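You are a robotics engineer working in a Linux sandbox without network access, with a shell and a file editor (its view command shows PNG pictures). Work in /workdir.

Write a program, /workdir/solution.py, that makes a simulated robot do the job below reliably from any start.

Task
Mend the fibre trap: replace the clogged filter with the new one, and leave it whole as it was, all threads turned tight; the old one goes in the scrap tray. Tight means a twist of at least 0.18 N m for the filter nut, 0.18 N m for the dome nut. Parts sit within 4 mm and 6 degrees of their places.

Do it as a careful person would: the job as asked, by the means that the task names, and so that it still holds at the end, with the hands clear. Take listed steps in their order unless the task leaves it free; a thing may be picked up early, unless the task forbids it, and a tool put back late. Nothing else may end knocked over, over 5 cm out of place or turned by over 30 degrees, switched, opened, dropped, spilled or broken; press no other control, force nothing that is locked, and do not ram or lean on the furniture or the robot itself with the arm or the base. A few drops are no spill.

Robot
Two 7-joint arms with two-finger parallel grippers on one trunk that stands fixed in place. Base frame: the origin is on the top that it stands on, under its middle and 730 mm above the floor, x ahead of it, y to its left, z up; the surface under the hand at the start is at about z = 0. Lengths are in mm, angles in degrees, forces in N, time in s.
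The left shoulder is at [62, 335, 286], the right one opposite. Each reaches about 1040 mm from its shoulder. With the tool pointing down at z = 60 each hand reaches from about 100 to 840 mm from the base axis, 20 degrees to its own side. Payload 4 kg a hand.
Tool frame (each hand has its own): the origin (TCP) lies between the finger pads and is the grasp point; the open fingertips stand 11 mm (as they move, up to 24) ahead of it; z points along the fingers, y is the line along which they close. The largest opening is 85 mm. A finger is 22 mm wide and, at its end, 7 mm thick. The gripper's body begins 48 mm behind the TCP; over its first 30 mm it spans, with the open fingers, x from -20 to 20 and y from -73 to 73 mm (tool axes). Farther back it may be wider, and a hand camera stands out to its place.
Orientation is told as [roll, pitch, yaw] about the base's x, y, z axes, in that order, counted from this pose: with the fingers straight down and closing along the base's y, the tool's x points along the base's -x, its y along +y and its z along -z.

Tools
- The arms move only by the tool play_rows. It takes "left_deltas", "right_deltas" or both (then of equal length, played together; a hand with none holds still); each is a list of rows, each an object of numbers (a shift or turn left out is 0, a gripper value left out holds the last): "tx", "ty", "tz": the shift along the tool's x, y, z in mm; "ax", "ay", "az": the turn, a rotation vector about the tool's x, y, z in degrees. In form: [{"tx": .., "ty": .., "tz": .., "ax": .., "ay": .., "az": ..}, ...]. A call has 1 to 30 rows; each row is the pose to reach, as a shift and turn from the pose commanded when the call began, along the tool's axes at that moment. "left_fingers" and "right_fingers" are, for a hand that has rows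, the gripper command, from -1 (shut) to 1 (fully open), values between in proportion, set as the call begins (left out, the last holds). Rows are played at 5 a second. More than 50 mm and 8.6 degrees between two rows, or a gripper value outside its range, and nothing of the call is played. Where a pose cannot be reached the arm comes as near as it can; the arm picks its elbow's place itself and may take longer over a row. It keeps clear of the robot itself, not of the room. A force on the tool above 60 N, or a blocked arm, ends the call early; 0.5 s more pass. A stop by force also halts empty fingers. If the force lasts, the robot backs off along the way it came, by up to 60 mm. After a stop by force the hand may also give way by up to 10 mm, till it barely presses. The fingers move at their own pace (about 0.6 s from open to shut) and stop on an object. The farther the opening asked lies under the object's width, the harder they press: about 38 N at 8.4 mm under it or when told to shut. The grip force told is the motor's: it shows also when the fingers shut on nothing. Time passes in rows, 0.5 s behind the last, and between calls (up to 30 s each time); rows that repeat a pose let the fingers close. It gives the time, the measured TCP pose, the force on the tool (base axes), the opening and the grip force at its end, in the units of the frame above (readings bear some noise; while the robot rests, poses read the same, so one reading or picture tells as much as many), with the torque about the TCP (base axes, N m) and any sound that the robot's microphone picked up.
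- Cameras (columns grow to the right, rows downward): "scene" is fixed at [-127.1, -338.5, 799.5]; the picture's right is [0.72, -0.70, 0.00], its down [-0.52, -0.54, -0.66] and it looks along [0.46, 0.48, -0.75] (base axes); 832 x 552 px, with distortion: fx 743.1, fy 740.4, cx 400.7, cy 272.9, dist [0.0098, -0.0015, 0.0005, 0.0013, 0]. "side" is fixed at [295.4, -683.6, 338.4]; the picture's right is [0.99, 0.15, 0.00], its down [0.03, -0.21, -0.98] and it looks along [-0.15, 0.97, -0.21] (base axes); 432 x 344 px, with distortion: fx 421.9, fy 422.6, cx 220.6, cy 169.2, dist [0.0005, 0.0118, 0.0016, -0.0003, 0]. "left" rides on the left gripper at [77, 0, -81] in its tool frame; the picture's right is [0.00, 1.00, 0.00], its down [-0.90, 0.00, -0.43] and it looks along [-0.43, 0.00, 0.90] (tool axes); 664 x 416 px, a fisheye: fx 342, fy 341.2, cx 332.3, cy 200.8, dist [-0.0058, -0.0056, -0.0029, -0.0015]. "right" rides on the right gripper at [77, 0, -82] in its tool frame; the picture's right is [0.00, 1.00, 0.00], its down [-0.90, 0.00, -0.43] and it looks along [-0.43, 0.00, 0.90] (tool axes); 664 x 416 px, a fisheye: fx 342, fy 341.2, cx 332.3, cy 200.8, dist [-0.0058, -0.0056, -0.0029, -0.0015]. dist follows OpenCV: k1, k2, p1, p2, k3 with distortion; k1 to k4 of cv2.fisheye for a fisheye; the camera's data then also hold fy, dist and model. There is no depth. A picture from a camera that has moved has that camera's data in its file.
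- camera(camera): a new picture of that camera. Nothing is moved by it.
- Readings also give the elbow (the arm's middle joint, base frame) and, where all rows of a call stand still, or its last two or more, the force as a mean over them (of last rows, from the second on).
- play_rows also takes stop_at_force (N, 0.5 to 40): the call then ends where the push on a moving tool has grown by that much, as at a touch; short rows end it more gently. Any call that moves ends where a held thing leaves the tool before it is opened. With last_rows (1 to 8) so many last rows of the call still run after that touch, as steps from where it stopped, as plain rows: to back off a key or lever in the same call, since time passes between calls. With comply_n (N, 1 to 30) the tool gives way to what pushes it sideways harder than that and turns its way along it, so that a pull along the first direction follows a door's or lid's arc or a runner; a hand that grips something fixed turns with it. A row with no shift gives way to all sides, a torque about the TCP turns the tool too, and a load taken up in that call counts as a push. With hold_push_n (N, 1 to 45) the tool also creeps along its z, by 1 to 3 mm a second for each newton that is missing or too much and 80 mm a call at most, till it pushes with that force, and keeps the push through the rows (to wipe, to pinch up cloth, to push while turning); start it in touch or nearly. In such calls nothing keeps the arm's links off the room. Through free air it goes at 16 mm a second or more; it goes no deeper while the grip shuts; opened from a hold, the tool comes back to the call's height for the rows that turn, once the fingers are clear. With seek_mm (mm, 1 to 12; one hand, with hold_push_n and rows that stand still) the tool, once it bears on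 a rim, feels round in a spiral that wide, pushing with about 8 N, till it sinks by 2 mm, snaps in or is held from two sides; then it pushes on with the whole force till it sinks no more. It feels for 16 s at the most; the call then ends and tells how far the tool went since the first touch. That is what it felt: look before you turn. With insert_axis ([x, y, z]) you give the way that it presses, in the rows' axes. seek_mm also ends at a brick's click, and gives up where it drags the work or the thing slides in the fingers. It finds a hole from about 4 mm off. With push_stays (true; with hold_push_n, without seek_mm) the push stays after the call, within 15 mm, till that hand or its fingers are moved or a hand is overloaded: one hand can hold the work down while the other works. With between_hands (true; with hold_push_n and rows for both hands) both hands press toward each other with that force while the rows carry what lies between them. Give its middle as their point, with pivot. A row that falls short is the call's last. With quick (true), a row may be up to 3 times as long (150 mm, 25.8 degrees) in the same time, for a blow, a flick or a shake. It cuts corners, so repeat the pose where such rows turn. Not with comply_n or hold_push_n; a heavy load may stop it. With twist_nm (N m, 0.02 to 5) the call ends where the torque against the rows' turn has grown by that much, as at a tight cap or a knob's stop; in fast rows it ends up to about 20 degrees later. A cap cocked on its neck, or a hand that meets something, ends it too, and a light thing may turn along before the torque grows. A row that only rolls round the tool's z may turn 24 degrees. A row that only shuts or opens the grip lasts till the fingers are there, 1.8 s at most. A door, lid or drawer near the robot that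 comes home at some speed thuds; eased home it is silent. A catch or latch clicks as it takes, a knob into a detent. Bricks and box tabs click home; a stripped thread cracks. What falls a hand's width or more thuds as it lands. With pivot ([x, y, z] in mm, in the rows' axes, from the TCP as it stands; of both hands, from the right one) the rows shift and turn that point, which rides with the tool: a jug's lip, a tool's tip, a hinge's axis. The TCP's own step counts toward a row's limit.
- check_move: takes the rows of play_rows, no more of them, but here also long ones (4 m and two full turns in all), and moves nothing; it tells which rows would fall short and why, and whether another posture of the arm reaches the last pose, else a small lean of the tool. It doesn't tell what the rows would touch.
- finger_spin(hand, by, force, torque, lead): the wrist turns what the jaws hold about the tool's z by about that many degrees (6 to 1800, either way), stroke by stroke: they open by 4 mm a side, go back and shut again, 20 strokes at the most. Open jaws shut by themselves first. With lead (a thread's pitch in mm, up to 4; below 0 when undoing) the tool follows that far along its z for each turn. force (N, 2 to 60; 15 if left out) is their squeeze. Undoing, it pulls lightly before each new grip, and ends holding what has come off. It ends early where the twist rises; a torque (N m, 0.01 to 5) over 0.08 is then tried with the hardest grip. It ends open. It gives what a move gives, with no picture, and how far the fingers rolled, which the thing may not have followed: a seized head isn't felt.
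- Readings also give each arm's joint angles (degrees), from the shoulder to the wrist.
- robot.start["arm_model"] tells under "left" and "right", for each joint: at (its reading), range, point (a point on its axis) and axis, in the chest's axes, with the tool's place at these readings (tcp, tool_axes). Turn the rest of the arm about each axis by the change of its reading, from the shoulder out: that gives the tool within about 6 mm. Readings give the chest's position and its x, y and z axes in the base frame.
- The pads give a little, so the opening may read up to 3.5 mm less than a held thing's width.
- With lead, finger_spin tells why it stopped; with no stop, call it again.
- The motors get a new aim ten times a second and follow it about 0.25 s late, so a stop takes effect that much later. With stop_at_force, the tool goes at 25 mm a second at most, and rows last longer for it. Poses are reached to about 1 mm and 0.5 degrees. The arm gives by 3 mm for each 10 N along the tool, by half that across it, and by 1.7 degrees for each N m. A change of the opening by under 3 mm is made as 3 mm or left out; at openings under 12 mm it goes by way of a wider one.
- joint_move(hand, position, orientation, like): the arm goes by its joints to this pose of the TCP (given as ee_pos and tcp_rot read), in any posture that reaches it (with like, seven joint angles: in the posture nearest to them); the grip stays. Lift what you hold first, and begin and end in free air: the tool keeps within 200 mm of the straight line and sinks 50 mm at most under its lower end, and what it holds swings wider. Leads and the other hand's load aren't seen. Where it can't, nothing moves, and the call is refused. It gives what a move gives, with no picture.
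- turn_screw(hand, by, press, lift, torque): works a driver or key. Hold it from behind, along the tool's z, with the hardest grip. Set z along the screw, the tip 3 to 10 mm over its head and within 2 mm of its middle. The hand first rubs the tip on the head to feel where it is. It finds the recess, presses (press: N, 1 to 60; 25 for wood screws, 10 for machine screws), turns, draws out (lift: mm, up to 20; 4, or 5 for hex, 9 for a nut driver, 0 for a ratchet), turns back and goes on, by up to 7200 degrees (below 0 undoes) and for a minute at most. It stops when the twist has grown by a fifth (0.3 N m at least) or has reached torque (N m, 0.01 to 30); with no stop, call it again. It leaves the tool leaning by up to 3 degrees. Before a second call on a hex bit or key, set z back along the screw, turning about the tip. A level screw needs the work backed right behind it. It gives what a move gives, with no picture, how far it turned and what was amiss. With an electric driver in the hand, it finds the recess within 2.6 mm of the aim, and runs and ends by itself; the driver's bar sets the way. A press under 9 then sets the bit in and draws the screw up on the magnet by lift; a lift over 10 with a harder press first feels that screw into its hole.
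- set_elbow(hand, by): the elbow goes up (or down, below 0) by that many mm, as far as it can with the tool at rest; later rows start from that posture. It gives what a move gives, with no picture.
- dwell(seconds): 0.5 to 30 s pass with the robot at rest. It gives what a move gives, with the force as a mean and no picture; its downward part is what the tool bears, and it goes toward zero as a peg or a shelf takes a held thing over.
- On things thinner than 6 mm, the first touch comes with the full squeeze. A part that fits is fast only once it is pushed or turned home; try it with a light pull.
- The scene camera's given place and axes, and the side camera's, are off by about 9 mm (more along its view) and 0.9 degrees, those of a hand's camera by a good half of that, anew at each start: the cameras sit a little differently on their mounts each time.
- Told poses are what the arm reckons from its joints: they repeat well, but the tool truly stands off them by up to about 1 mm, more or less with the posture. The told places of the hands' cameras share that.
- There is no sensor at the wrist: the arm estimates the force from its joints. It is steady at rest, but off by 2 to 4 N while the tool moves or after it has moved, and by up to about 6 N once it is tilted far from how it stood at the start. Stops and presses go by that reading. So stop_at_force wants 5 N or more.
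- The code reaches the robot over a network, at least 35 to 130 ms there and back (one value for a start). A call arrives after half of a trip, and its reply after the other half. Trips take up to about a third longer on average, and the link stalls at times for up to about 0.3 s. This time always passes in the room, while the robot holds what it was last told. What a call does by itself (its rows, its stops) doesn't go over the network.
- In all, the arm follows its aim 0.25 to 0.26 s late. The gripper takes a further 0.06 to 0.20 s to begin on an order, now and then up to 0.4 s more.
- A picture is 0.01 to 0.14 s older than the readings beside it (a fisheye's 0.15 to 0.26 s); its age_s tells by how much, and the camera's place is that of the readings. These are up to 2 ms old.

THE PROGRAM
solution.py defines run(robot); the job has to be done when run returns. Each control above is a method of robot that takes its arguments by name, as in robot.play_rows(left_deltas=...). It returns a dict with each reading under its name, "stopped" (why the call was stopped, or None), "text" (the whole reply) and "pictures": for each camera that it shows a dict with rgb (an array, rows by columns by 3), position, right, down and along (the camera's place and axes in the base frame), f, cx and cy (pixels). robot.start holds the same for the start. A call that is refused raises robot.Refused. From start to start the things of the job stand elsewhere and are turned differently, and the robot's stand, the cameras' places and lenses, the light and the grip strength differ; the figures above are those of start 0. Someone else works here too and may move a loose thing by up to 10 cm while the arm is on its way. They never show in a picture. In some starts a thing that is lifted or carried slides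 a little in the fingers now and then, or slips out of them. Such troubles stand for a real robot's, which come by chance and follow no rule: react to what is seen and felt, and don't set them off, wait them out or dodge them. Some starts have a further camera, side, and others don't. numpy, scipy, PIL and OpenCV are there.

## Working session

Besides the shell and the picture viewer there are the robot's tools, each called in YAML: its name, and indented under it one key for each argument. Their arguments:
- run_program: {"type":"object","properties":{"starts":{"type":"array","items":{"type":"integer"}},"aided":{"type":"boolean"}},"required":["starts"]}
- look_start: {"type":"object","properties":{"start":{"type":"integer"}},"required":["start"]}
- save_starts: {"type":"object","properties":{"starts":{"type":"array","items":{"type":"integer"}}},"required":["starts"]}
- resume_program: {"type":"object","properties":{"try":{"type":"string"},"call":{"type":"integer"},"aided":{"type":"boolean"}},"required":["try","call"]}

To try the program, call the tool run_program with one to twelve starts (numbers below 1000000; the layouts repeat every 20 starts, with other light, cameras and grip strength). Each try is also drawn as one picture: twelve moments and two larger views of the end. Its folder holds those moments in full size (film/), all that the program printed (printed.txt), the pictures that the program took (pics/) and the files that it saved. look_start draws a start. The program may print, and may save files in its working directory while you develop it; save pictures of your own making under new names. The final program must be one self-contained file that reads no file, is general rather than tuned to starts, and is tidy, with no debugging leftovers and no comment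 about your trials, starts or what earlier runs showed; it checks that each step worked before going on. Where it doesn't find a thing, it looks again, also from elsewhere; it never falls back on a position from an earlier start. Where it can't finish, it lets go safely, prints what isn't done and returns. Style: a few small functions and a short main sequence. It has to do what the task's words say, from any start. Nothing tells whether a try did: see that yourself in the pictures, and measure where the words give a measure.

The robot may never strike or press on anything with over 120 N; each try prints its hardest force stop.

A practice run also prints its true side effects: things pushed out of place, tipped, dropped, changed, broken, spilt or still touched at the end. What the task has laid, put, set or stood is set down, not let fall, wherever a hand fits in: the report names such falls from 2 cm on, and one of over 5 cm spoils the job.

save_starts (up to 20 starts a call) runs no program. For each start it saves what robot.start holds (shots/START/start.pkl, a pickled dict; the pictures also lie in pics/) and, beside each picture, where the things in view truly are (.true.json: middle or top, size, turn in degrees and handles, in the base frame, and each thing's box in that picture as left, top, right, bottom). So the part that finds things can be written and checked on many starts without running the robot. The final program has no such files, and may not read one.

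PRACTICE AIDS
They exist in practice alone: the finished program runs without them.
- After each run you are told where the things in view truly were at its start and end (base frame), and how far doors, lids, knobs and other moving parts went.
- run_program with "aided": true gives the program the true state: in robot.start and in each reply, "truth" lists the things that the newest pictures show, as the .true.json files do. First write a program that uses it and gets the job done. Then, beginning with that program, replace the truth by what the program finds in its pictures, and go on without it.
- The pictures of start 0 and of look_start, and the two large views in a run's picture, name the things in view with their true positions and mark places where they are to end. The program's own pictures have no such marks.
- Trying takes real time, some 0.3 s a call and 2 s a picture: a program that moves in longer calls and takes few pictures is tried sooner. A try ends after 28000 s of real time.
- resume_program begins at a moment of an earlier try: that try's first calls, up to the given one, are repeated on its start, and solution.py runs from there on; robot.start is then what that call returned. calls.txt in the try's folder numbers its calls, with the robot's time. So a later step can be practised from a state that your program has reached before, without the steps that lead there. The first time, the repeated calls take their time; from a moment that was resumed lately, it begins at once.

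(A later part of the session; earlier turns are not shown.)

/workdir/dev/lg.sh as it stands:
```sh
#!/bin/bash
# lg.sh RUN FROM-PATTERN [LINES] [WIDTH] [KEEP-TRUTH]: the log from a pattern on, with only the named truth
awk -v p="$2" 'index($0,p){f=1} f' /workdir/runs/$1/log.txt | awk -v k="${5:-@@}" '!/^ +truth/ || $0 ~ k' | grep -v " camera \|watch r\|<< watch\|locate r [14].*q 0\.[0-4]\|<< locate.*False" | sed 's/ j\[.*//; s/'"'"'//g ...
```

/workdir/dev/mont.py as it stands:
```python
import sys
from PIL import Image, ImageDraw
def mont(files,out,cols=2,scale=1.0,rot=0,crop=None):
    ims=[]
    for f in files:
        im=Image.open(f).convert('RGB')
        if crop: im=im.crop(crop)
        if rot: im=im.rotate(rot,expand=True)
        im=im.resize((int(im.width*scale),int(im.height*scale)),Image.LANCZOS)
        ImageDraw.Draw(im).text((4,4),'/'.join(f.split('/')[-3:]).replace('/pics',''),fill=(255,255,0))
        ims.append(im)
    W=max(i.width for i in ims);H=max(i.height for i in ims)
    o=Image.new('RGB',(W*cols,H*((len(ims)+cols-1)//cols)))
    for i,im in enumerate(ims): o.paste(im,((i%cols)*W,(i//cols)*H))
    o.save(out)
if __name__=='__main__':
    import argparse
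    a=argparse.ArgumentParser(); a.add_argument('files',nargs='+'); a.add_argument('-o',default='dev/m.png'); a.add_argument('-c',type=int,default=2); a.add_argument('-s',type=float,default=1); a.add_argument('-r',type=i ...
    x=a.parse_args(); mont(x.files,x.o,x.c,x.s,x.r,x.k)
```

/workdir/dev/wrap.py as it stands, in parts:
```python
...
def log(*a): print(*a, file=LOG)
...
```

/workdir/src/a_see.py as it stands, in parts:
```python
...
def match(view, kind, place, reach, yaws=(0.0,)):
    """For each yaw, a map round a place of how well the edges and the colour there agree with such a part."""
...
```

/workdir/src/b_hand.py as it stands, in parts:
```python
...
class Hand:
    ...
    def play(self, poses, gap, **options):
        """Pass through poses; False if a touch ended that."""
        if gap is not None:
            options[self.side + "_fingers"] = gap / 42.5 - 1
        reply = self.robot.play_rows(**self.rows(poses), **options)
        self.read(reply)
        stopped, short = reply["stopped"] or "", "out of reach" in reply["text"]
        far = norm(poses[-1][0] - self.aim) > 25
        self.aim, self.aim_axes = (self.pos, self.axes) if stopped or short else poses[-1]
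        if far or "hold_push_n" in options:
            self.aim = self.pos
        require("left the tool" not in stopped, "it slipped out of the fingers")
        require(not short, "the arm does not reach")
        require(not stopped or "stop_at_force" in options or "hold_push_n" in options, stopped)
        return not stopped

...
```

View /workdir/runs/045_start88/film.png

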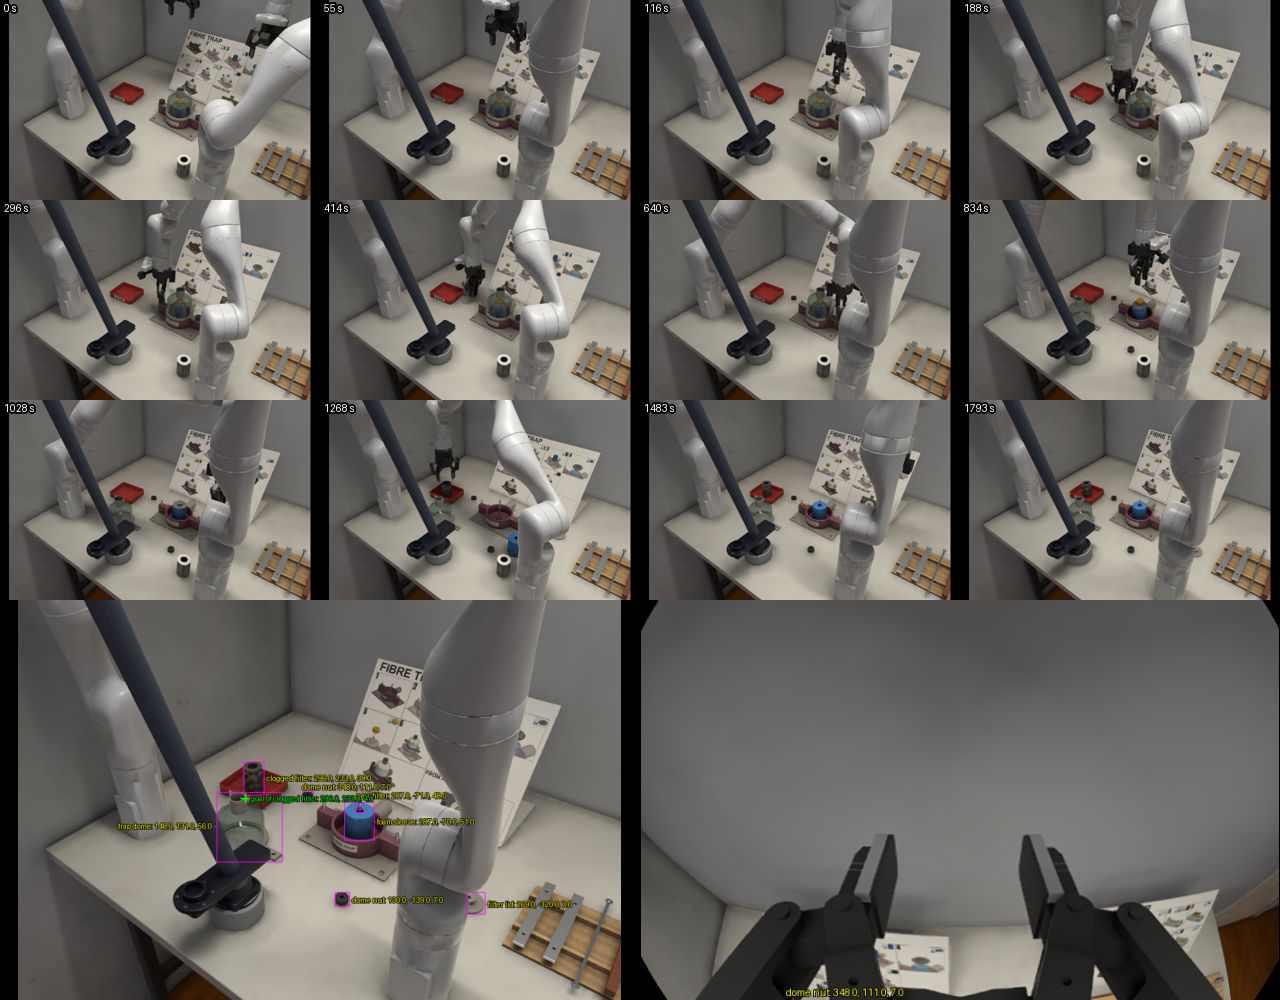

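```bash
cd /workdir && grep -n '^!!\|== STEP' runs/045_start93/log.txt | head -60; dev/lg.sh 045_start93 "== STEP refit dome" 70 260; grep -n 'see DOME ' runs/045_start93/log.txt | cut -c1-150 | grep -v 'q 0.[0-2]'
```

```text
1:== STEP survey @0
71:== STEP remove left dome nut @60
214:== STEP remove right dome nut @191
359:== STEP remove dome @329
406:== STEP remove filter nut @366
501:== STEP remove lid @453
572:== STEP remove sleeve @515
620:== STEP scrap clogged filter @554
706:== STEP refit new filter @607
793:== STEP refit sleeve @659
837:!! refit it slipped out of the fingers @689
841:!! recover it slipped out of the fingers @690
946:!! insert it slipped out of the fingers @762
947:!! refit it slipped out of the fingers @762
1047:!! insert it slipped out of the fingers @829
1048:!! refit it slipped out of the fingers @829
1057:== STEP refit lid @835
1118:== STEP refit filter nut @877
1239:== STEP refit dome @983
1261:!! go_to_best the dome is out of reach @997
1262:!! approach the dome is out of reach @997
1263:!! refit the dome is out of reach @997
1272:!! go_to_best the dome is out of reach @1002
1273:!! approach the dome is out of reach @1002
1274:!! refit the dome is out of reach @1002
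1283:!! go_to_best the dome is out of reach @1007
1284:!! approach the dome is out of reach @1007
1285:!! refit the dome is out of reach @1007
1294:!! go_to_best the dome is out of reach @1012
1295:!! approach the dome is out of reach @1012
1296:!! refit the dome is out of reach @1012
1305:!! go_to_best the dome is out of reach @1017
1306:!! approach the dome is out of reach @1017
1307:!! refit the dome is out of reach @1017
1316:!! go_to_best the dome is out of reach @1022
1317:!! approach the dome is out of reach @1022
1318:!! refit the dome is out of reach @1022
1327:!! go_to_best the dome is out of reach @1027
1328:!! approach the dome is out of reach @1027
1329:!! refit the dome is out of reach @1027
1338:!! go_to_best the dome is out of reach @1032
1339:!! approach the dome is out of reach @1032
1340:!! refit the dome is out of reach @1032
1341:== STEP recover @1032
1345:== STEP leave @1034
== STEP refit dome @983
>> refit . dome @983
>> approach . dome [left right] @983
#984 t1927.6 R 2x[0,0,-64,0]  -> [237.9,29.5,216] [0,-0.1,-54] F[-1.4,0.9,-1.5] gap 41.2/0.1
#985 t1929.1 R 4x[0.5,0.2,-124,0]  -> [238,30,339.6] [0,-0.1,-54.1] F[1.1,-0.1,-1.4] gap 41.2/0.0
#986 t1932.7 R joint_move  -> [481.9,-335.4,800.1] [0.2,64.9,-179.9] F[-1,1.1,0.2] gap 41.2/0.0
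#987 t1936.2 L joint_move  -> [237.5,29.9,339.7] [-0.1,0,120.1] F[1.5,1.2,-1.2] gap 41.2/0.1
#989 t1937.7 L 4x[0,0,125,0]  -> [237.6,30.3,214.6] [-0.1,-0.1,120.1] F[0.7,1.1,-0.8] gap 41.2/0.0
#990 t1941.6 L 16x[0,0,0,-120.7]  -> [237.8,30,214.8] [0,-0.2,-119.3] F[0.2,1.7,-0.3] gap 41.2/0.1
#991 t1943.6 L 7x[-221.7,36.4,-0.4,0]  -> [160,-180.8,215] [-0.1,0,-119.4] F[-0.4,2,-1.2] gap 41.2/0.0
#992 t1944.4 L 1x[0.3,0.5,0,0]  -> [161.2,-181.4,215.1] [0,-0.2,-119.3] F[-0.4,0.9,-1.6] gap 41.2/0.0
<< go_to_best . dome [[left [ 160.59 -180.79    0.  ] -119.36 0]] = [left [ 160.59 -180.79    0.  ] -119.36] cpu 0.0
see DOME locate r 115 [  81.79 -176.75    0.  ] yaw -210.5 q 0.68 d [-78.79   4.04  -0.  ] 
<< locate . dome [.] 115 0.65 = True cpu 3.9
| left hand would fall short: row 6,7,8 (row 6: joint 6,7 at its end (1 is at the shoulder); short by 2.0 mm and 36.0 degrees; another posture of the arm reaches the last pose)
| left hand would fall short: row 6,7,8 (row 6: the arm would meet the robots body; short by 0.0 mm and 71.0 degrees; another posture of the arm reaches the last pose)
| left hand would fall short: row 6,7,8 (row 6: the arm would meet the robots body; short by 0.0 mm and 81.0 degrees; no clear posture reaches the last pose from here; it does with the tool turned by [-7,-12,-5] degrees about the base axes)
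!! go_to_best the dome is out of reach @997
!! approach the dome is out of reach @997
!! refit the dome is out of reach @997
>> recover . @997
#998 t1951.2 L 2x[0,0,0,0] {gap: 55.2} -> [161.2,-181.4,214.9] [0,-0.2,-119.3] F[-0.5,1,-1.6] gap 55.2/0.1
#999 t1952.0 L 1x[0,0,0,-0]  -> [161.2,-181.4,214.9] [0,-0.2,-119.3] F[-0.5,1,-1.5] gap 55.2/0.1
>> refit . dome @999
>> approach . dome [left right] @999
| left hand would fall short: row 6,7,8 (row 6: joint 6,7 at its end (1 is at the shoulder); short by 2.0 mm and 36.0 degrees; another posture of the arm reaches the last pose)
| left hand would fall short: row 6,7,8 (row 6: the arm would meet the robots body; short by 0.0 mm and 71.0 degrees; another posture of the arm reaches the last pose)
| left hand would fall short: row 6,7,8 (row 6: the arm would meet the robots body; short by 0.0 mm and 81.0 degrees; no clear posture reaches the last pose from here; it does with the tool turned by [-7,-12,-5] degrees about the base axes)
!! go_to_best the dome is out of reach @1002
!! approach the dome is out of reach @1002
!! refit the dome is out of reach @1002
>> recover . @1002
#1003 t1953.8 L 2x[0,0,0,0] {gap: 69.2} -> [161.1,-181.2,215.1] [0,-0.2,-119.3] F[0,0.7,-1.5] gap 69.2/0.1
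#1004 t1954.6 L 1x[0,0,0,0]  -> [161.1,-181.2,215.1] [0,-0.2,-119.3] F[-0.1,0.7,-1.4] gap 69.2/0.0
>> refit . dome @1004
>> approach . dome [left right] @1004
| left hand would fall short: row 6,7,8 (row 6: joint 6,7 at its end (1 is at the shoulder); short by 2.0 mm and 36.0 degrees; another posture of the arm reaches the last pose)
| left hand would fall short: row 6,7,8 (row 6: the arm would meet the robots body; short by 0.0 mm and 71.0 degrees; another posture of the arm reaches the last pose)
| left hand would fall short: row 6,7,8 (row 6: the arm would meet the robots body; short by 0.0 mm and 81.0 degrees; no clear posture reaches the last pose from here; it does with the tool turned by [-7,-12,-5] degrees about the base axes)
!! go_to_best the dome is out of reach @1007
!! approach the dome is out of reach @1007
!! refit the dome is out of reach @1007
>> recover . @1007
#1008 t1956.3 L 2x[0,0,0,0] {gap: 80} -> [161.1,-181.2,215.1] [0,-0.2,-119.3] F[-0.2,0.7,-1.5] gap 80.0/0.1
#1009 t1957.1 L 1x[0,0,0,0]  -> [161.1,-181.2,215.1] [0,-0.2,-119.3] F[-0.1,0.7,-1.5] gap 80.0/0.1
>> refit . dome @1009
>> approach . dome [left right] @1009
| left hand would fall short: row 6,7,8 (row 6: joint 6,7 at its end (1 is at the shoulder); short by 2.0 mm and 36.0 degrees; another posture of the arm reaches the last pose)
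| left hand would fall short: row 6,7,8 (row 6: the arm would meet the robots body; short by 0.0 mm and 71.0 degrees; another posture of the arm reaches the last pose)
| left hand would fall short: row 6,7,8 (row 6: the arm would meet the robots body; short by 0.0 mm and 81.0 degrees; no clear posture reaches the last pose from here; it does with the tool turned by [-7,-12,-5] degrees about the base axes)
!! go_to_best the dome is out of reach @1012
!! approach the dome is out of reach @1012
!! refit the dome is out of reach @1012
>> recover . @1012
#1013 t1958.5 L 2x[0,0,0,0] {gap: 80} -> [161.1,-181.2,215.1] [0,-0.2,-119.3] F[-0.3,0.7,-1.5] gap 80.0/0.0
#1014 t1959.3 L 1x[0,0,0,0]  -> [161.1,-181.2,215.1] [0,-0.2,-119.3] F[-0.2,0.9,-1.3] gap 80.0/0.2
>> refit . dome @1014
>> approach . dome [left right] @1014
| left hand would fall short: row 6,7,8 (row 6: joint 6,7 at its end (1 is at the shoulder); short by 2.0 mm and 36.0 degrees; another posture of the arm reaches the last pose)
| left hand would fall short: row 6,7,8 (row 6: the arm would meet the robots body; short by 0.0 mm and 71.0 degrees; another posture of the arm reaches the last pose)
| left hand would fall short: row 6,7,8 (row 6: the arm would meet the robots body; short by 0.0 mm and 81.0 degrees; no clear posture reaches the last pose from here; it does with the tool turned by [-7,-12,-5] degrees about the base axes)
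!! go_to_best the dome is out of reach @1017
!! approach the dome is out of reach @1017
!! refit the dome is out of reach @1017
>> recover . @1017
#1018 t1960.6 L 2x[0,0,0,0] {gap: 80} -> [161.1,-181.2,215.1] [0,-0.2,-119.3] F[-0.2,0.9,-1.5] gap 80.0/0.1
#1019 t1961.4 L 1x[0,0,0,0]  -> [161.1,-181.2,215.1] [0,-0.2,-119.3] F[-0.2,0.7,-1.5] gap 80.0/0.1
>> refit . dome @1019
>> approach . dome [left right] @1019
| left hand would fall short: row 6,7,8 (row 6: joint 6,7 at its end (1 is at the shoulder); short by 2.0 mm and 36.0 degrees; another posture of the arm reaches the last pose)
369:   see DOME confirm r 8 [236.81  30.35  50.  ] yaw 89.9 q 0.61 d [-0.26  0.08 -0.  ] 
405:   see DOME confirm r 8 [ 160.59 -180.79    0.  ] yaw -209.4 q 0.68 d [0.03 0.01 0.  ] 
486:   see DOME watch r 8 [ 161.19 -180.73    0.  ] yaw -209.5 q 0.57 d [0.61 0.06 0.  ] 
729:   see DOME watch r 8 [ 162.64 -180.95   -0.  ] yaw -209.7 q 0.74 d [ 2.05 -0.16 -0.  ] 
1132:   see DOME watch r 8 [ 161.01 -180.18    0.  ] yaw -209.4 q 0.57 d [0.43 0.61 0.  ] 
1254:   see DOME locate r 115 [  81.79 -176.75    0.  ] yaw -210.5 q 0.68 d [-78.79   4.04  -0.  ] 
```

View /workdir/runs/045_start93/film.png

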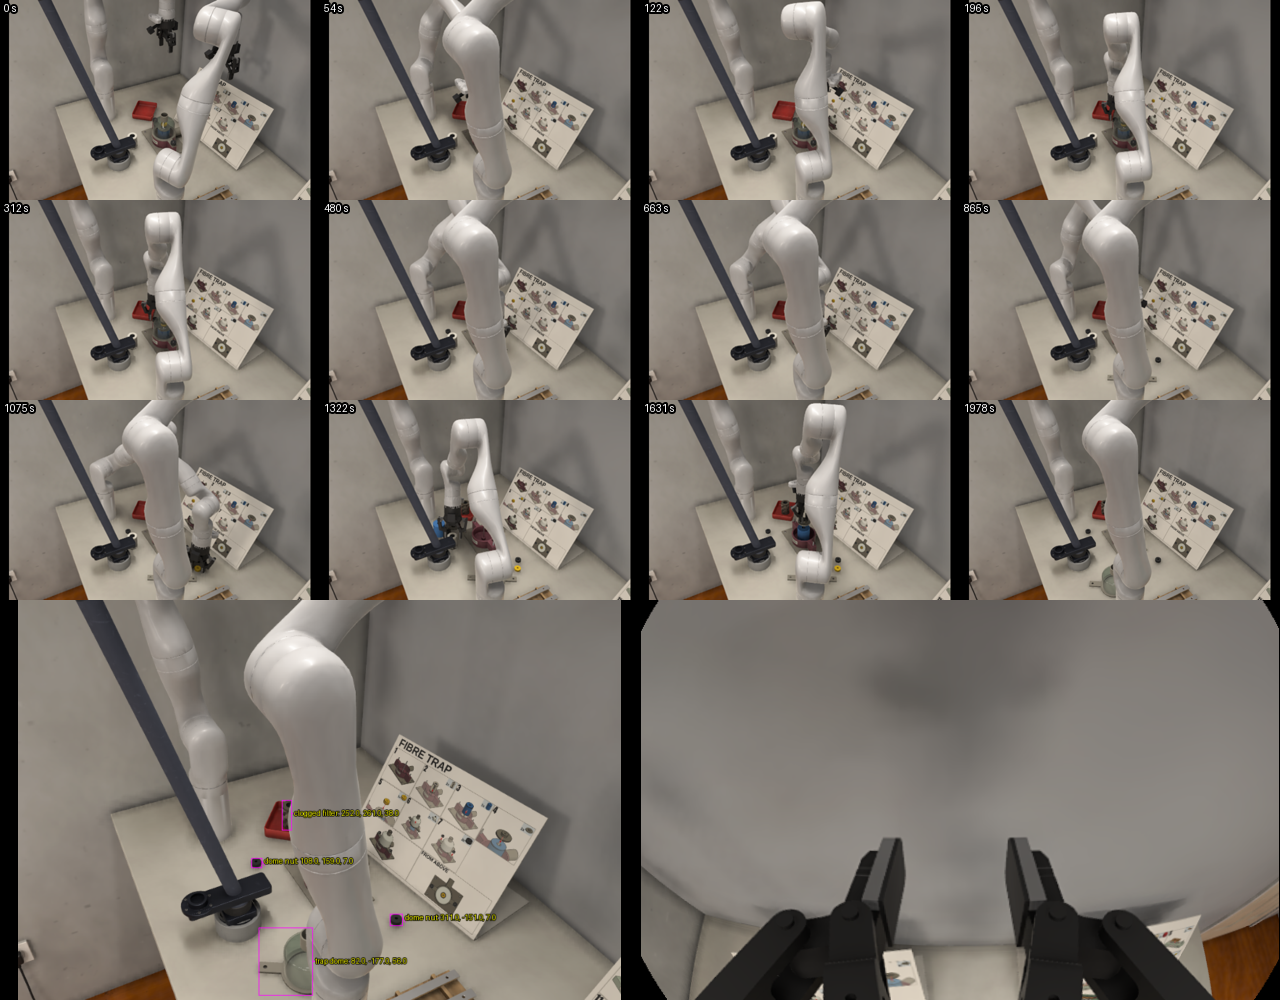

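```bash
cd /workdir && for s in 85 90 93 94 96; do echo "=== $s"; grep -v 'truth\|camera\|watch r\|locate r' runs/045_start$s/log.txt | grep -B4 -A5 'left the tool' | sed 's/ j\[.*//; s/'"'"'//g; s/stop_at_force/saf/; s/\.0\([],}]\)/\1/g; s/, /,/g; s/ Tz [-0-9.]*//; s/the commanded pose.*//; s/^ *//' | cut -c1-140; done | grep -v '^!!\|^>>' | head -120
```

```text
=== 85
#657 t1400.2 R 1x[0.2,0.2,0,-0.2]  -> [236.2,30.5,214.8] [0.1,0.1,-89.9] F[2.6,0.6,-2.4] gap 51.6/1.6
#658 t1403.8 R 15x[0,0,70.7,0] {saf: 10} -> [236.5,30.9,143.7] [0.1,0.1,-89.9] F[0.1,2,-1.5] gap 51.6/1.2
load sleeve hang [-0.17  0.91 56.47] skew 0.00 share 0.52 gap 51.6 
#661 t1407.3 R 20x[0,0,29.9,0] {saf: 7} -> [235.9,31.1,132.5] [0.2,0.1,-89.9] F[-0.5,2.9,-2.3] gap 54.9/0.3
| stopped in row 8 (right hand): the held thing left the tool; 
#662 t1410.5 R 13x[0.1,0.2,-49,-0] {saf: 15} -> [235.8,31,182.1] [0.2,0.2,-89.9] F[2,1.5,-3.8] gap 54.3/0.9
#663 t1411.8 R 2x[0,0,0,0] {gap: 43.2} -> [235.7,31.1,182] [-0.1,0,-89.8] F[0.9,0.8,-3.1] gap 44.7/4.0
=== 90
#686 t1434.2 R 15x[0,0,70.4,0] {saf: 10} -> [236.9,-68.6,144.3] [0.2,0,-90] F[1.6,0.5,0.3] gap 52.9/0.8
load sleeve hang [-1.66  0.89 56.79] skew 0.00 share 0.53 gap 52.9 
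#689 t1436.5 R 1x[0.3,0.2,0,-0.1]  -> [237.7,-68,144.6] [0.2,0.1,-90] F[1.9,0.4,0.7] gap 53.3/1.3
#690 t1438.3 R 20x[0,0,29.9,0] {saf: 7} -> [237.5,-68.1,135.4] [0.2,0.1,-90] F[1.7,-1,1.6] gap 53.3/1.8
| stopped in row 7 (right hand): the held thing left the tool; 
#691 t1441.3 R 12x[0.1,0.2,-46.4,-0] {saf: 15} -> [236.8,-67.8,182.4] [0.2,0.1,-90.1] F[2.5,-0.9,-1.5] gap 53.3/1.0
#692 t1442.7 R 2x[0,0,0,0] {gap: 43.2} -> [236.8,-67.8,182.1] [0.2,0.1,-90.1] F[2.4,-0.9,-1.4] gap 44.3/4.1
--
#729 t1493.6 R 1x[1,0.2,0,0]  -> [290.9,201.6,100.1] [-0.1,0,-165] F[0.3,-0.4,0.2] gap 71.3/0.0
#730 t1494.4 R 1x[0.5,0.4,0,0]  -> [291.8,201.2,100] [-0.1,0,-165] F[0.3,-0.6,-0.5] gap 71.3/0.0
#731 t1498.0 R 15x[0,0,44,0] {saf: 10} -> [291.7,201.2,56.3] [-0.1,0,-165] F[1.2,0.1,-0.5] gap 71.3/0.1
#732 t1499.7 R 2x[0,0,0,0] {gap: 54} -> [291.7,201.4,55.9] [-0.1,0,-165] F[1.3,-0.1,-0.1] gap 55.1/0.7
| stopped in row 2 (right hand): the held thing left the tool; 
#733 t1500.9 R 2x[0,0,0,0] {gap: 69.1} -> [291.7,201.4,55.9] [-0.1,0,-165] F[1.3,0,-0.1] gap 68.8/0.1
#734 t1503.9 R 11x[-0,-0.3,-159.1,0]  -> [291.8,201.6,215.2] [-0.2,0,-165] F[0.5,-0.4,-0.2] gap 68.8/0.1
=== 93
#685 t1395.2 R 20x[0,0,-19.2,0] {saf: 15} -> [70,170.3,75.6] [-0.4,-0.3,135] F[0.7,-0.2,-2.4] gap 53.2/0.9
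#686 t1397.0 R 6x[0,0,-5.8,0] {saf: 15} -> [70,170.6,81] [-0.4,-0.3,135] F[0.4,-1.2,-3.2] gap 53.6/0.7
load sleeve hang [-0.19  0.3  56.75] skew 0.00 share 0.48 gap 53.6 
#689 t1400.0 R 4x[0,0,-133.8,0]  -> [69.2,169.5,214.8] [-0.4,-0.3,135] F[-0.3,-1.2,-0.9] gap 53.2/1.2
| stopped in row 4 (right hand): the held thing left the tool; 
#690 t1400.7 R 1x[0,0,0,-0] {saf: 15} -> [69.3,169.1,214.4] [0.2,-0.1,135] F[-0.4,-0.7,-1.2] gap 53.2/1.1
| stopped in row 1 (right hand): the held thing left the tool; 
#691 t1401.5 R 1x[0,0,0,0] {saf: 15} -> [69.2,169.2,214.3] [0.1,-0.2,135] F[-0.1,-0.7,-1.3] gap 53.2/0.2
#692 t1402.7 R 2x[0,0,0,0] {gap: 43.2} -> [69.2,169.2,214.4] [0.1,-0.2,135] F[-0.2,-0.7,-1.2] gap 44.8/5.1
--
#759 t1488.3 R 1x[-0.1,0.4,0,-0.2]  -> [238,31.1,144.6] [0.2,0.1,-89.7] F[0.8,-0.9,-1.7] gap 53.2/0.7
#760 t1489.1 R 1x[0.2,-0.3,0,0.1]  -> [236.9,31.6,144.5] [0.2,0.1,-89.7] F[0.9,-0.6,-1.8] gap 53.2/1.0
#761 t1489.9 R 1x[-0.1,0.3,0,0.1]  -> [237.5,31.2,144.3] [0.2,0.1,-90.1] F[0.9,-0.6,-2.1] gap 53.2/1.8
#762 t1491.7 R 20x[0,0,29.9,0] {saf: 7} -> [237.5,31.7,134.8] [0.2,0.1,-90.1] F[2.4,0.5,-0.7] gap 53.6/2.6
| stopped in row 7 (right hand): the held thing left the tool; 
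#763 t1494.7 R 12x[0.1,0.2,-46.7,-0] {saf: 15} -> [237.4,31.6,181.4] [0.2,0.1,-90.1] F[-2.3,-1.1,-2.5] gap 53.2/1.2
#764 t1496.1 R 2x[0,0,0,0] {gap: 43.2} -> [237.4,31.4,181.7] [0.2,0.1,-90.1] F[-1.1,-0.9,-2.6] gap 44.8/5.1
--
#825 t1573.1 R 1x[-0.4,0.2,0,0.1]  -> [237.2,31.8,214.4] [0.1,0.2,-89.8] F[-1.7,0.6,-0.6] gap 52.4/1.1
#826 t1576.5 R 14x[0,0,69.8,0] {saf: 10} -> [237.3,31.1,144.3] [0.1,0,-90.1] F[-0.6,-0.7,-0.2] gap 52.4/1.6
load sleeve hang [-1.2   1.02 56.56] skew 0.00 share 0.53 gap 52.4 
#829 t1579.7 R 20x[0,0,29.5,0] {saf: 7} -> [237.5,31.5,136.1] [0.1,0,-90.1] F[0.9,0.1,2.3] gap 52.8/2.0
| stopped in row 7 (right hand): the held thing left the tool; 
#830 t1582.7 R 12x[0,0.1,-45.5,0] {saf: 15} -> [237.1,31.1,182] [0.1,0.1,-90.1] F[0.2,0.2,-1.2] gap 55.2/0.2
#831 t1584.0 R 2x[0,0,0,0] {gap: 43.2} -> [237.1,31.1,181.9] [0.1,0.1,-90.1] F[0.1,0.3,-1.3] gap 43.2/0.0
=== 94
#328 t748.1 L 1x[0.2,0.2,0,0.1]  -> [100.5,-148.4,214.4] [0,0,15.1] F[2.3,1.3,0.4] gap 25.6/34.0
#329 t748.9 L 1x[-0.2,-0.5,0,0.1]  -> [101.2,-149.2,214.4] [0,0,15.1] F[1.7,1.1,0.7] gap 25.6/33.9
#330 t753.2 L 20x[0,0,97.9,0] {saf: 10} -> [100.6,-149.4,120.4] [0.1,0.1,15.1] F[0.5,-0.7,1.5] gap 0.0/25.2
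| heard: thud
| stopped in row 20 (left hand): the held thing left the tool; 
#331 t755.6 L 9x[0.1,0.1,-32.5,-0] {saf: 15} -> [100.8,-149.6,153.1] [0,0.1,15.1] F[-0.5,2.1,0.8] gap 0.0/25.5
#332 t756.6 L 2x[0,0,0,0] {gap: 0} -> [100.8,-149.4,152.7] [0,0.1,15.1] F[-0.4,2,0.8] gap 0.0/26.2
=== 96
#717 t1444.3 L 1x[0.1,0.3,0,0.1]  -> [337.3,-20.3,144.3] [-0.1,-0.1,89.6] F[-0.5,0.1,-0.8] gap 52.9/1.0
#718 t1445.1 L 1x[-0.2,-0.1,0,-0.2]  -> [336.9,-19.3,144.3] [-0.1,-0.1,90.2] F[-0.5,0.3,-0.6] gap 52.9/1.6
#719 t1445.9 L 1x[0.4,-0.4,0,0.1]  -> [337.2,-20.3,144.4] [-0.1,-0.1,90.1] F[-0.8,-0.5,-1.7] gap 52.9/1.1
#720 t1448.0 L 20x[0,0,29.8,0] {saf: 7} -> [337.4,-20,133.9] [0,-0.1,90.1] F[-0.9,-0.9,2.5] gap 52.9/2.5
| stopped in row 8 (left hand): the held thing left the tool; 
#721 t1451.2 L 13x[-0.1,0,-48.1,0] {saf: 15} -> [337.2,-20,182.4] [-0.1,-0.1,90.1] F[0.7,-0.7,-1.8] gap 52.9/1.0
#722 t1452.4 L 2x[0,0,0,0] {gap: 43.2} -> [337.3,-20,182.5] [-0.1,-0.1,90.1] F[0.6,-0.8,-1.8] gap 44.4/5.8
```

```bash
cd /workdir && ls runs/045_start81/pics | grep png | sort -n | tr '\n' ' ' | cut -c1-2500; grep -n 'camera' runs/045_start81/log.txt | awk -F'[#: ]' '$3>735 && $3<765'
```

```text
000_left.png 000_right.png 000_scene.png 000_side.png 010_left.png 013_left.png 017_left.png 020_left.png 024_left.png 027_left.png 031_left.png 034_left.png 038_left.png 048_right.png 051_right.png 055_right.png 058_right.png 062_right.png 065_right.png 069_right.png 072_right.png 209_right.png 217_right.png 219_right.png 229_right.png 358_left.png 366_left.png 368_left.png 384_left.png 396_right.png 408_right.png 416_right.png 418_right.png 430_right.png 506_left.png 513_left.png 515_left.png 530_left.png 539_left.png 548_left.png 552_left.png 556_left.png 560_left.png 563_left.png 566_left.png 573_left.png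 575_left.png 584_left.png 596_right.png 602_right.png 609_right.png 611_right.png 627_right.png 639_left.png 641_left.png 649_left.png 662_left.png 670_left.png 672_left.png 679_left.png 687_left.png 689_left.png 694_left.png 700_left.png 707_left.png 709_left.png 715_left.png 724_left.png 730_left.png 737_left.png 742_left.png 754_right.png 756_right.png 761_right.png 780_right.png 782_right.png 787_right.png 800_right.png 806_right.png 809_right.png 819_right.png 829_left.png 834_left.png 839_left.png 844_left.png 853_right.png 858_right.png 867_right.png 869_right.png 879_left.png 884_left.png 889_left.png 894_left.png 903_right.png 908_right.png 917_right.png 919_right.png 929_left.png 934_left.png 939_left.png 944_left.png 953_right.png 958_right.png 967_right.png 969_right.png 978_left.png 984_left.png 992_left.png 994_left.png 1001_left.png 1006_left.png 1011_left.png 1016_left.png 1025_right.png 1030_right.png 1040_right.png 1042_right.png 1053_left.png 1058_left.png 1063_left.png 1068_left.png 1077_right.png 1082_right.png 
932:#742 camera right
939:#748 camera right
942:#751 camera right
959:#761 camera right
```

```bash
cd /workdir && for s in 81 84 85 88 90 93 94 95 96 97 98 99; do echo "=== $s"; awk '/== STEP refit sleeve/{f=1} /== STEP refit lid/{f=0} f' runs/045_start$s/log.txt | awk '/>> insert/{f=1} />> recover|>> refit/{f=0} f' | grep "load sleeve\|stop_at_force': 7\|confirm\|left the tool\|seek" | sed 's/ j\[.*//; s/'"'"'//g; s/stop_at_force/saf/; s/\.0\([],}]\)/\1/g; s/, /,/g; s/ Tz [-0-9.]*//; s/the commanded pose.*//; s/^ *//; s/skew 0.00//; s/ t[0-9.]* / /' | cut -c1-130; done
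```

```text
=== 81
load sleeve hang [-0.04 -0.71 57.23]  share 0.54 gap 54.4 
load sleeve hang [-0.48 -1.17 57.2 ]  share 0.57 gap 54.4 
#753 R 20x[0,0,30,0] {saf: 7} -> [237.3,-19.4,135.6] [0.1,0,-90.1] F[-0.8,-0.1,2.2] gap 54.4/1.6
| stopped in row 7 (right hand): the held thing left the tool; 
=== 84
load sleeve hang [-0.12 -0.41 59.18]  share 0.52 gap 54.5 
load sleeve hang [ 0.01 -0.33 58.73]  share 0.56 gap 54.5 
#688 R 20x[0,0,29.6,0] {saf: 7} -> [237.7,-18.2,117.6] [0.2,0.1,-90] F[1.1,-0.3,1.3] gap 54.5/0.8
#689 R 20x[0.1,-0,30,0] {saf: 7} -> [237.7,-18,87.4] [0.2,0.1,-90] F[0.3,0.1,0.4] gap 56.8/9.2
#690 R 11x[-0.1,-0,16.1,0] {saf: 7} -> [237.9,-18.1,74.2] [0.2,0.1,-90] F[0.3,0,0.7] gap 56.8/8.9
see SLEEVE confirm r 8 [237.77 -17.96  16.  ] yaw -0.0 q 0.73 d [ 0.22 -0.03  0.  ] 
=== 85
load sleeve hang [-0.31  0.91 56.12]  share 0.52 gap 51.6 
load sleeve hang [-0.17  0.91 56.47]  share 0.52 gap 51.6 
#661 R 20x[0,0,29.9,0] {saf: 7} -> [235.9,31.1,132.5] [0.2,0.1,-89.9] F[-0.5,2.9,-2.3] gap 54.9/0.3
| stopped in row 8 (right hand): the held thing left the tool; 
load sleeve hang [-0.37  0.82 56.18]  share 0.49 gap 54.3 
load sleeve hang [-0.29  0.83 56.62]  share 0.47 gap 54.3 
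#718 R 20x[0,0,29.8,0] {saf: 7} -> [237.1,30.8,114.5] [0,0.1,-90.1] F[0.1,0.9,0.3] gap 54.3/1.7
#719 R 20x[0.2,-0.4,30.1,0] {saf: 7} -> [236.1,30.5,84.3] [-0.1,0,-90.1] F[1.9,0.5,-2.1] gap 56.7/8.2
#720 R 10x[0.5,0.6,14.8,0] {saf: 7} -> [237.2,32.3,71.1] [-0.1,0.1,-90.1] F[2.3,2.2,0.9] gap 56.7/8.6
see SLEEVE confirm r 8 [237.98  32.13  16.  ] yaw 0.0 q 0.72 d [0.74 1.45 0.  ] 
=== 88
load sleeve hang [-0.87  0.23 56.17]  share 0.58 gap 54.4 
load sleeve hang [-0.57 -0.07 55.98]  share 0.60 gap 54.4 
#703 L 20x[0,0,29.4,0] {saf: 7} -> [286.7,-70,114.2] [-0.1,0,90.2] F[1,0,3.7] gap 54.4/1.1
#704 L 20x[-0.3,0.4,29.4,0] {saf: 7} -> [286.2,-69.4,84.8] [-0.1,-0.1,90.2] F[0.8,0.8,3.3] gap 56.9/9.7
#705 L 11x[0.3,-0.1,16.2,0] {saf: 7} -> [286.6,-69.6,71.1] [-0.1,0,90.2] F[-0.7,0.9,7.7] gap 56.9/9.8
see SLEEVE confirm r 8 [286.43 -69.36  16.  ] yaw 0.0 q 0.79 d [-0.06 -0.34 -0.  ] 
=== 90
load sleeve hang [-1.71  0.86 57.09]  share 0.51 gap 53.3 
load sleeve hang [-1.66  0.89 56.79]  share 0.53 gap 52.9 
#690 R 20x[0,0,29.9,0] {saf: 7} -> [237.5,-68.1,135.4] [0.2,0.1,-90] F[1.7,-1,1.6] gap 53.3/1.8
| stopped in row 7 (right hand): the held thing left the tool; 
load sleeve hang [-1.88  1.37 57.55]  share 0.50 gap 54.4 
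load sleeve hang [-1.77  1.45 57.77]  share 0.56 gap 54.4 
#768 R 20x[0,0,30,0] {saf: 7} -> [237.2,-67.7,114.8] [0,-0.1,-90.1] F[1.3,-0.2,0.1] gap 54.4/0.5
#769 R 20x[-0.2,-0.3,29.3,0] {saf: 7} -> [237.5,-67.8,86.2] [0,0,-90.2] F[1.7,-0.2,0.2] gap 56.9/11.9
#770 R 10x[-0.1,-0.6,15.7,0] {saf: 7} -> [235.9,-67.4,73.5] [0,0,-90.1] F[1.6,-0.2,1] gap 56.9/11.9
see SLEEVE confirm r 8 [237.49 -68.32  16.  ] yaw 0.0 q 0.77 d [-1.04  1.28 -0.  ] 
=== 93
load sleeve hang [-1.63  0.53 56.62]  share 0.54 gap 53.2 
load sleeve hang [-1.69  0.84 56.5 ]  share 0.49 gap 53.2 
#762 R 20x[0,0,29.9,0] {saf: 7} -> [237.5,31.7,134.8] [0.2,0.1,-90.1] F[2.4,0.5,-0.7] gap 53.6/2.6
| stopped in row 7 (right hand): the held thing left the tool; 
load sleeve hang [-1.55  0.82 56.61]  share 0.51 gap 52.4 
load sleeve hang [-1.2   1.02 56.56]  share 0.53 gap 52.4 
#829 R 20x[0,0,29.5,0] {saf: 7} -> [237.5,31.5,136.1] [0.1,0,-90.1] F[0.9,0.1,2.3] gap 52.8/2.0
| stopped in row 7 (right hand): the held thing left the tool; 
=== 94
load sleeve hang [-0.35  0.02 56.58]  share 0.55 gap 54.0 
load sleeve hang [-0.66  0.01 56.72]  share 0.55 gap 54.0 
#706 L 20x[0,0,29.5,-0] {saf: 7} -> [236.8,30,114.8] [0,-0.3,90] F[0.9,0,2.8] gap 54.0/1.0
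#707 L 20x[0.3,-0.2,28.9,0] {saf: 7} -> [236.9,29.7,86.5] [-0.1,-0.3,90] F[-0.5,-0.4,0.5] gap 56.8/8.6
#708 L 11x[0,-0.1,16.8,0] {saf: 7} -> [237.8,29.7,71.7] [0,-0.1,90] F[1,-0.9,5.5] gap 56.8/8.3
see SLEEVE confirm r 8 [237.61  29.43  16.  ] yaw 0.0 q 0.72 d [ 0.57 -1.03  0.  ] 
=== 95
load sleeve hang [ 0.16 -0.2  55.45]  share 0.65 gap 55.1 
load sleeve hang [ 0.06 -0.15 55.24]  share 0.68 gap 55.1 
#746 R 20x[0,0,29.5,0] {saf: 7} -> [236.7,29.3,114.1] [-0.1,0,-90] F[1.6,0.8,-0.2] gap 55.1/2.1
#747 R 20x[0.2,0.3,29.7,0] {saf: 7} -> [237.3,29.8,83.6] [-0.1,0,-90] F[2.5,0.8,-1] gap 55.1/1.7
#748 R 11x[-0.3,-0.3,15.5,0] {saf: 7} -> [237.1,29.4,69.6] [-0.1,0.1,-90] F[1.6,0,0.7] gap 55.1/2.2
see SLEEVE confirm r 8 [236.88  29.56  16.  ] yaw -0.0 q 0.75 d [ 0.08 -0.03  0.  ] 
=== 96
load sleeve hang [ 0.05  0.3  56.64]  share 0.58 gap 52.9 
load sleeve hang [-0.12  0.56 57.02]  share 0.54 gap 52.9 
#720 L 20x[0,0,29.8,0] {saf: 7} -> [337.4,-20,133.9] [0,-0.1,90.1] F[-0.9,-0.9,2.5] gap 52.9/2.5
| stopped in row 8 (left hand): the held thing left the tool; 
load sleeve hang [-0.46  0.   56.32]  share 0.52 gap 54.4 
load sleeve hang [-0.49 -0.06 56.58]  share 0.50 gap 54.4 
#778 L 20x[0,0,30,0] {saf: 7} -> [337.4,-20.3,114.4] [0.2,-0.1,90.1] F[0,-0.7,-0.5] gap 54.4/0.8
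#779 L 20x[0,0.3,29.3,0] {saf: 7} -> [336.3,-20.5,84.8] [0.2,-0.1,90.1] F[0.3,-0.3,0.4] gap 56.8/12.9
#780 L 10x[-0.2,-0.8,14.7,0] {saf: 7} -> [338.1,-20.7,72] [0.1,0,90.1] F[-0.4,0.3,2.5] gap 56.8/12.3
see SLEEVE confirm r 8 [338.19 -20.67  16.  ] yaw 0.0 q 0.79 d [ 1.1  -0.91  0.  ] 
=== 97
load sleeve hang [-0.24 -0.27 55.52]  share 0.68 gap 55.2 
load sleeve hang [-0.72 -0.07 55.84]  share 0.69 gap 55.2 
#723 L 20x[0,0,29.7,0] {saf: 7} -> [287,29.7,113.3] [0,-0.1,90] F[0.3,-2.3,1.9] gap 55.2/2.2
#724 L 20x[0.2,-0.2,29.6,0] {saf: 7} -> [287.4,30.2,83.7] [0,-0.1,90] F[-0.3,-0.6,1.1] gap 55.2/1.8
#725 L 10x[0.7,0.2,14.9,0] {saf: 7} -> [287,29,69.6] [0,-0.1,90] F[-0.4,-1.7,2] gap 55.2/2.1
see SLEEVE confirm r 8 [287.06  29.4   16.  ] yaw -0.0 q 0.73 d [ 0.02 -0.73 -0.  ] 
=== 98
load sleeve hang [-0.04  0.05 55.57]  share 0.48 gap 55.1 
load sleeve hang [-0.54  0.12 55.96]  share 0.50 gap 55.1 
#716 L 20x[0,0,29.9,0] {saf: 7} -> [287.4,28.9,114.2] [0,-0.2,89.7] F[1.3,-0.9,0] gap 55.1/1.7
#717 L 20x[0.2,0.5,30.7,0] {saf: 7} -> [286.8,29,83.1] [0,-0.2,89.7] F[0.9,-0.8,0.1] gap 55.1/1.0
#718 L 10x[0.3,-0.1,14.5,0] {saf: 7} -> [287.3,28.1,69.1] [0,-0.2,89.7] F[0.9,-0.6,2] gap 55.1/1.4
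see SLEEVE confirm r 8 [287.23  28.16  16.  ] yaw 0.0 q 0.70 d [ 0.18 -1.26 -0.  ] 
=== 99
load sleeve hang [-0.41  0.37 56.06]  share 0.57 gap 54.2 
load sleeve hang [-0.15 -0.02 55.88]  share 0.54 gap 54.2 
#723 L 20x[0,0,29.5,0] {saf: 7} -> [336.3,80.1,114.2] [-0.1,-0.1,89.8] F[0,-0.3,0.2] gap 53.9/1.7
#724 L 20x[-0.3,-0,29.7,0] {saf: 7} -> [336.1,80.2,84.6] [-0.1,-0.1,89.8] F[-1.2,-0.9,0.6] gap 56.7/10.4
#725 L 11x[-0.2,-0.2,16.3,0] {saf: 7} -> [336.1,80,71.1] [-0.1,-0.1,89.8] F[-0.5,-0.3,0.5] gap 56.7/10.3
see SLEEVE confirm r 8 [336.26  79.88  16.  ] yaw -0.0 q 0.73 d [-0.19 -0.62  0.  ] 
```

```bash
cd /workdir && python3 dev/mont.py runs/045_start81/pics/{782,787,800,806,809,819}_right.png -c 2 -s 1.0; cat dev/rb.sh dev/xb.sh; cat dev/w6.py; cat dev/ed.py
```

```text
#!/bin/bash
# build for resuming a run at a step: rb.sh RUN CALL [extra.py]
cd /workdir
cat src/[a-z]_*.py dev/wrap.py > solution.py
echo "STATE, BASE = pickle.loads(zlib.decompress(base64.b64decode('$(base64 -w0 runs/$1/state_$2.z)'))), $2 + 1" >> solution.py
[ -n "$3" ] && cat $3 >> solution.py
python3 -m py_compile solution.py
#!/bin/bash
# build an experiment: sources + wrapper + file that defines experiment(robot)
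cd /workdir
cat src/[a-z]_*.py dev/wrap.py $1 > solution.py
cat >> solution.py <<'F'
_run = experiment
F
python3 -m py_compile solution.py
_refit2 = refit
def refit(bench, part):
    raise SystemError
def attempt(bench, step, *part, _a=attempt):
    if step.__name__ == 'refit' and part[0].name == 'sleeve':
        global STATE
        STATE = None
        for k in range(CYCLES):
            print('cycle', k, 'refit', _attempt(bench, _refit2, *part), SPY.n)
            if part[0].loose: break
            if k < CYCLES - 1: _attempt(bench, remove, *part)
        raise SystemError
    return _a(bench, step, *part)
CYCLES = 8
import re
def setdef(path, name, text):
    """replace a top-level def (or method) by name"""
    s = open(path).read()
    m = re.search(r'^( *)def %s\(' % name, s, re.M); ind = m[1]
    e = re.search(r'\n\n+(?= {0,%d}[^\s])' % len(ind), s[m.end():])
    end = m.end() + e.start() if e else len(s.rstrip('\n'))
    open(path, 'w').write(s[:m.start()] + text.strip('\n') + s[end:])
def sub(path, a, b):
    s = open(path).read(); assert s.count(a) == 1, (s.count(a), a)
    open(path, 'w').write(s.replace(a, b))
A, B, C = '/workdir/src/a_see.py', '/workdir/src/b_hand.py', '/workdir/src/c_job.py'
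```

View /workdir/dev/m.png

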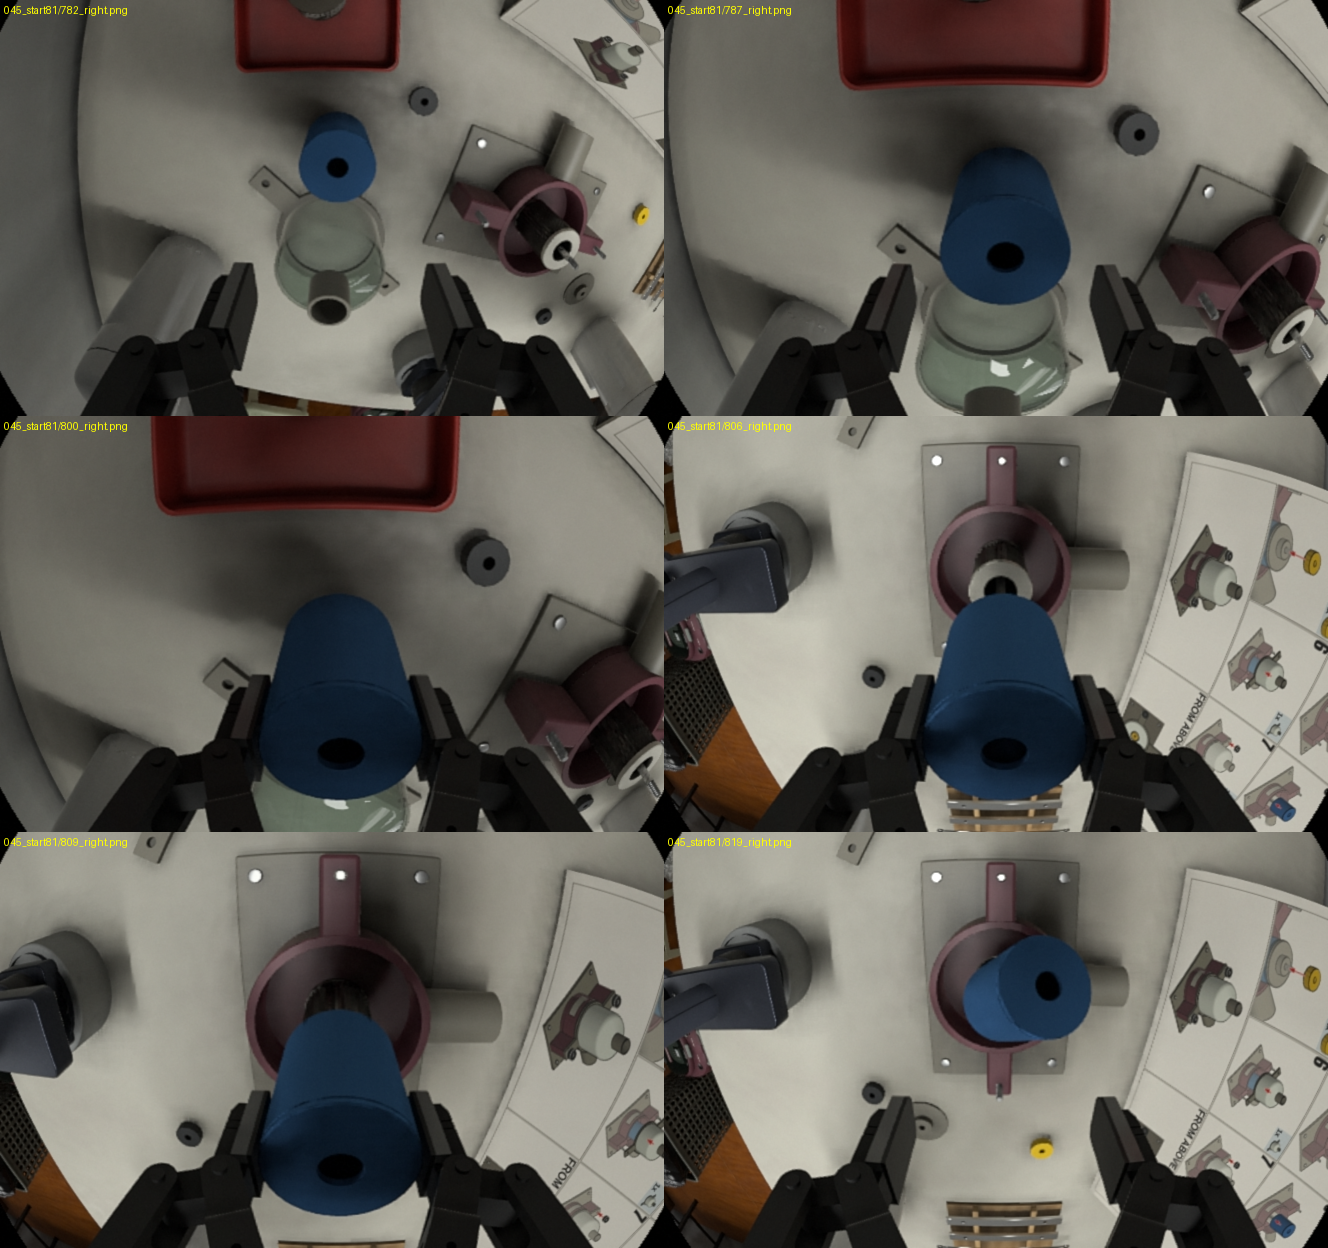

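```bash
cd /workdir && cat > dev/pic.py <<'E'
"""pic(run, call) -> picture file of that camera call"""
import re, os, glob
def pic(run, call):
    cams = [int(m[1]) for m in (re.match(r'#(\d+) camera', l) for l in open(f'runs/{run}/log.txt')) if m]
    files = sorted((f for f in glob.glob(f'runs/{run}/pics/*.png') if not os.path.basename(f).startswith('000_')), key=lambda f: int(os.path.basename(f).split('_')[0]))
    k = max(i for i, c in enumerate(cams) if c <= call)
    return files[k]
if __name__ == '__main__':
    import sys
    print(*[pic(a.split(':')[0], int(a.split(':')[1])) for a in sys.argv[1:]])
E
python3 dev/mont.py $(python3 dev/pic.py 045_start85:661 045_start85:718 045_start93:829 045_start95:746 045_start81:753 045_start84:688) -c 2 -s 2.2 -k 190 150 480 416; python3 dev/pic.py 045_start85:661 045_start85:718; cat runs/045_start85/pics/$(ls runs/045_start85/pics | grep json | tail -1)
```

```text
runs/045_start85/pics/720_right.png runs/045_start85/pics/776_right.png
{"position": [313.4, 30.7, 278.1], "right": [0.0088, -1.0, 0.0025], "down": [-0.903, -0.0069, 0.4297], "along": [-0.4296, -0.0061, -0.903], "f": 342.0, "cx": 332.3, "cy": 200.8, "fy": 341.2, "dist": [-0.0058, -0.0056, -0.0029, -0.0015], "model": "fisheye", "age_s": 0.211}
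```

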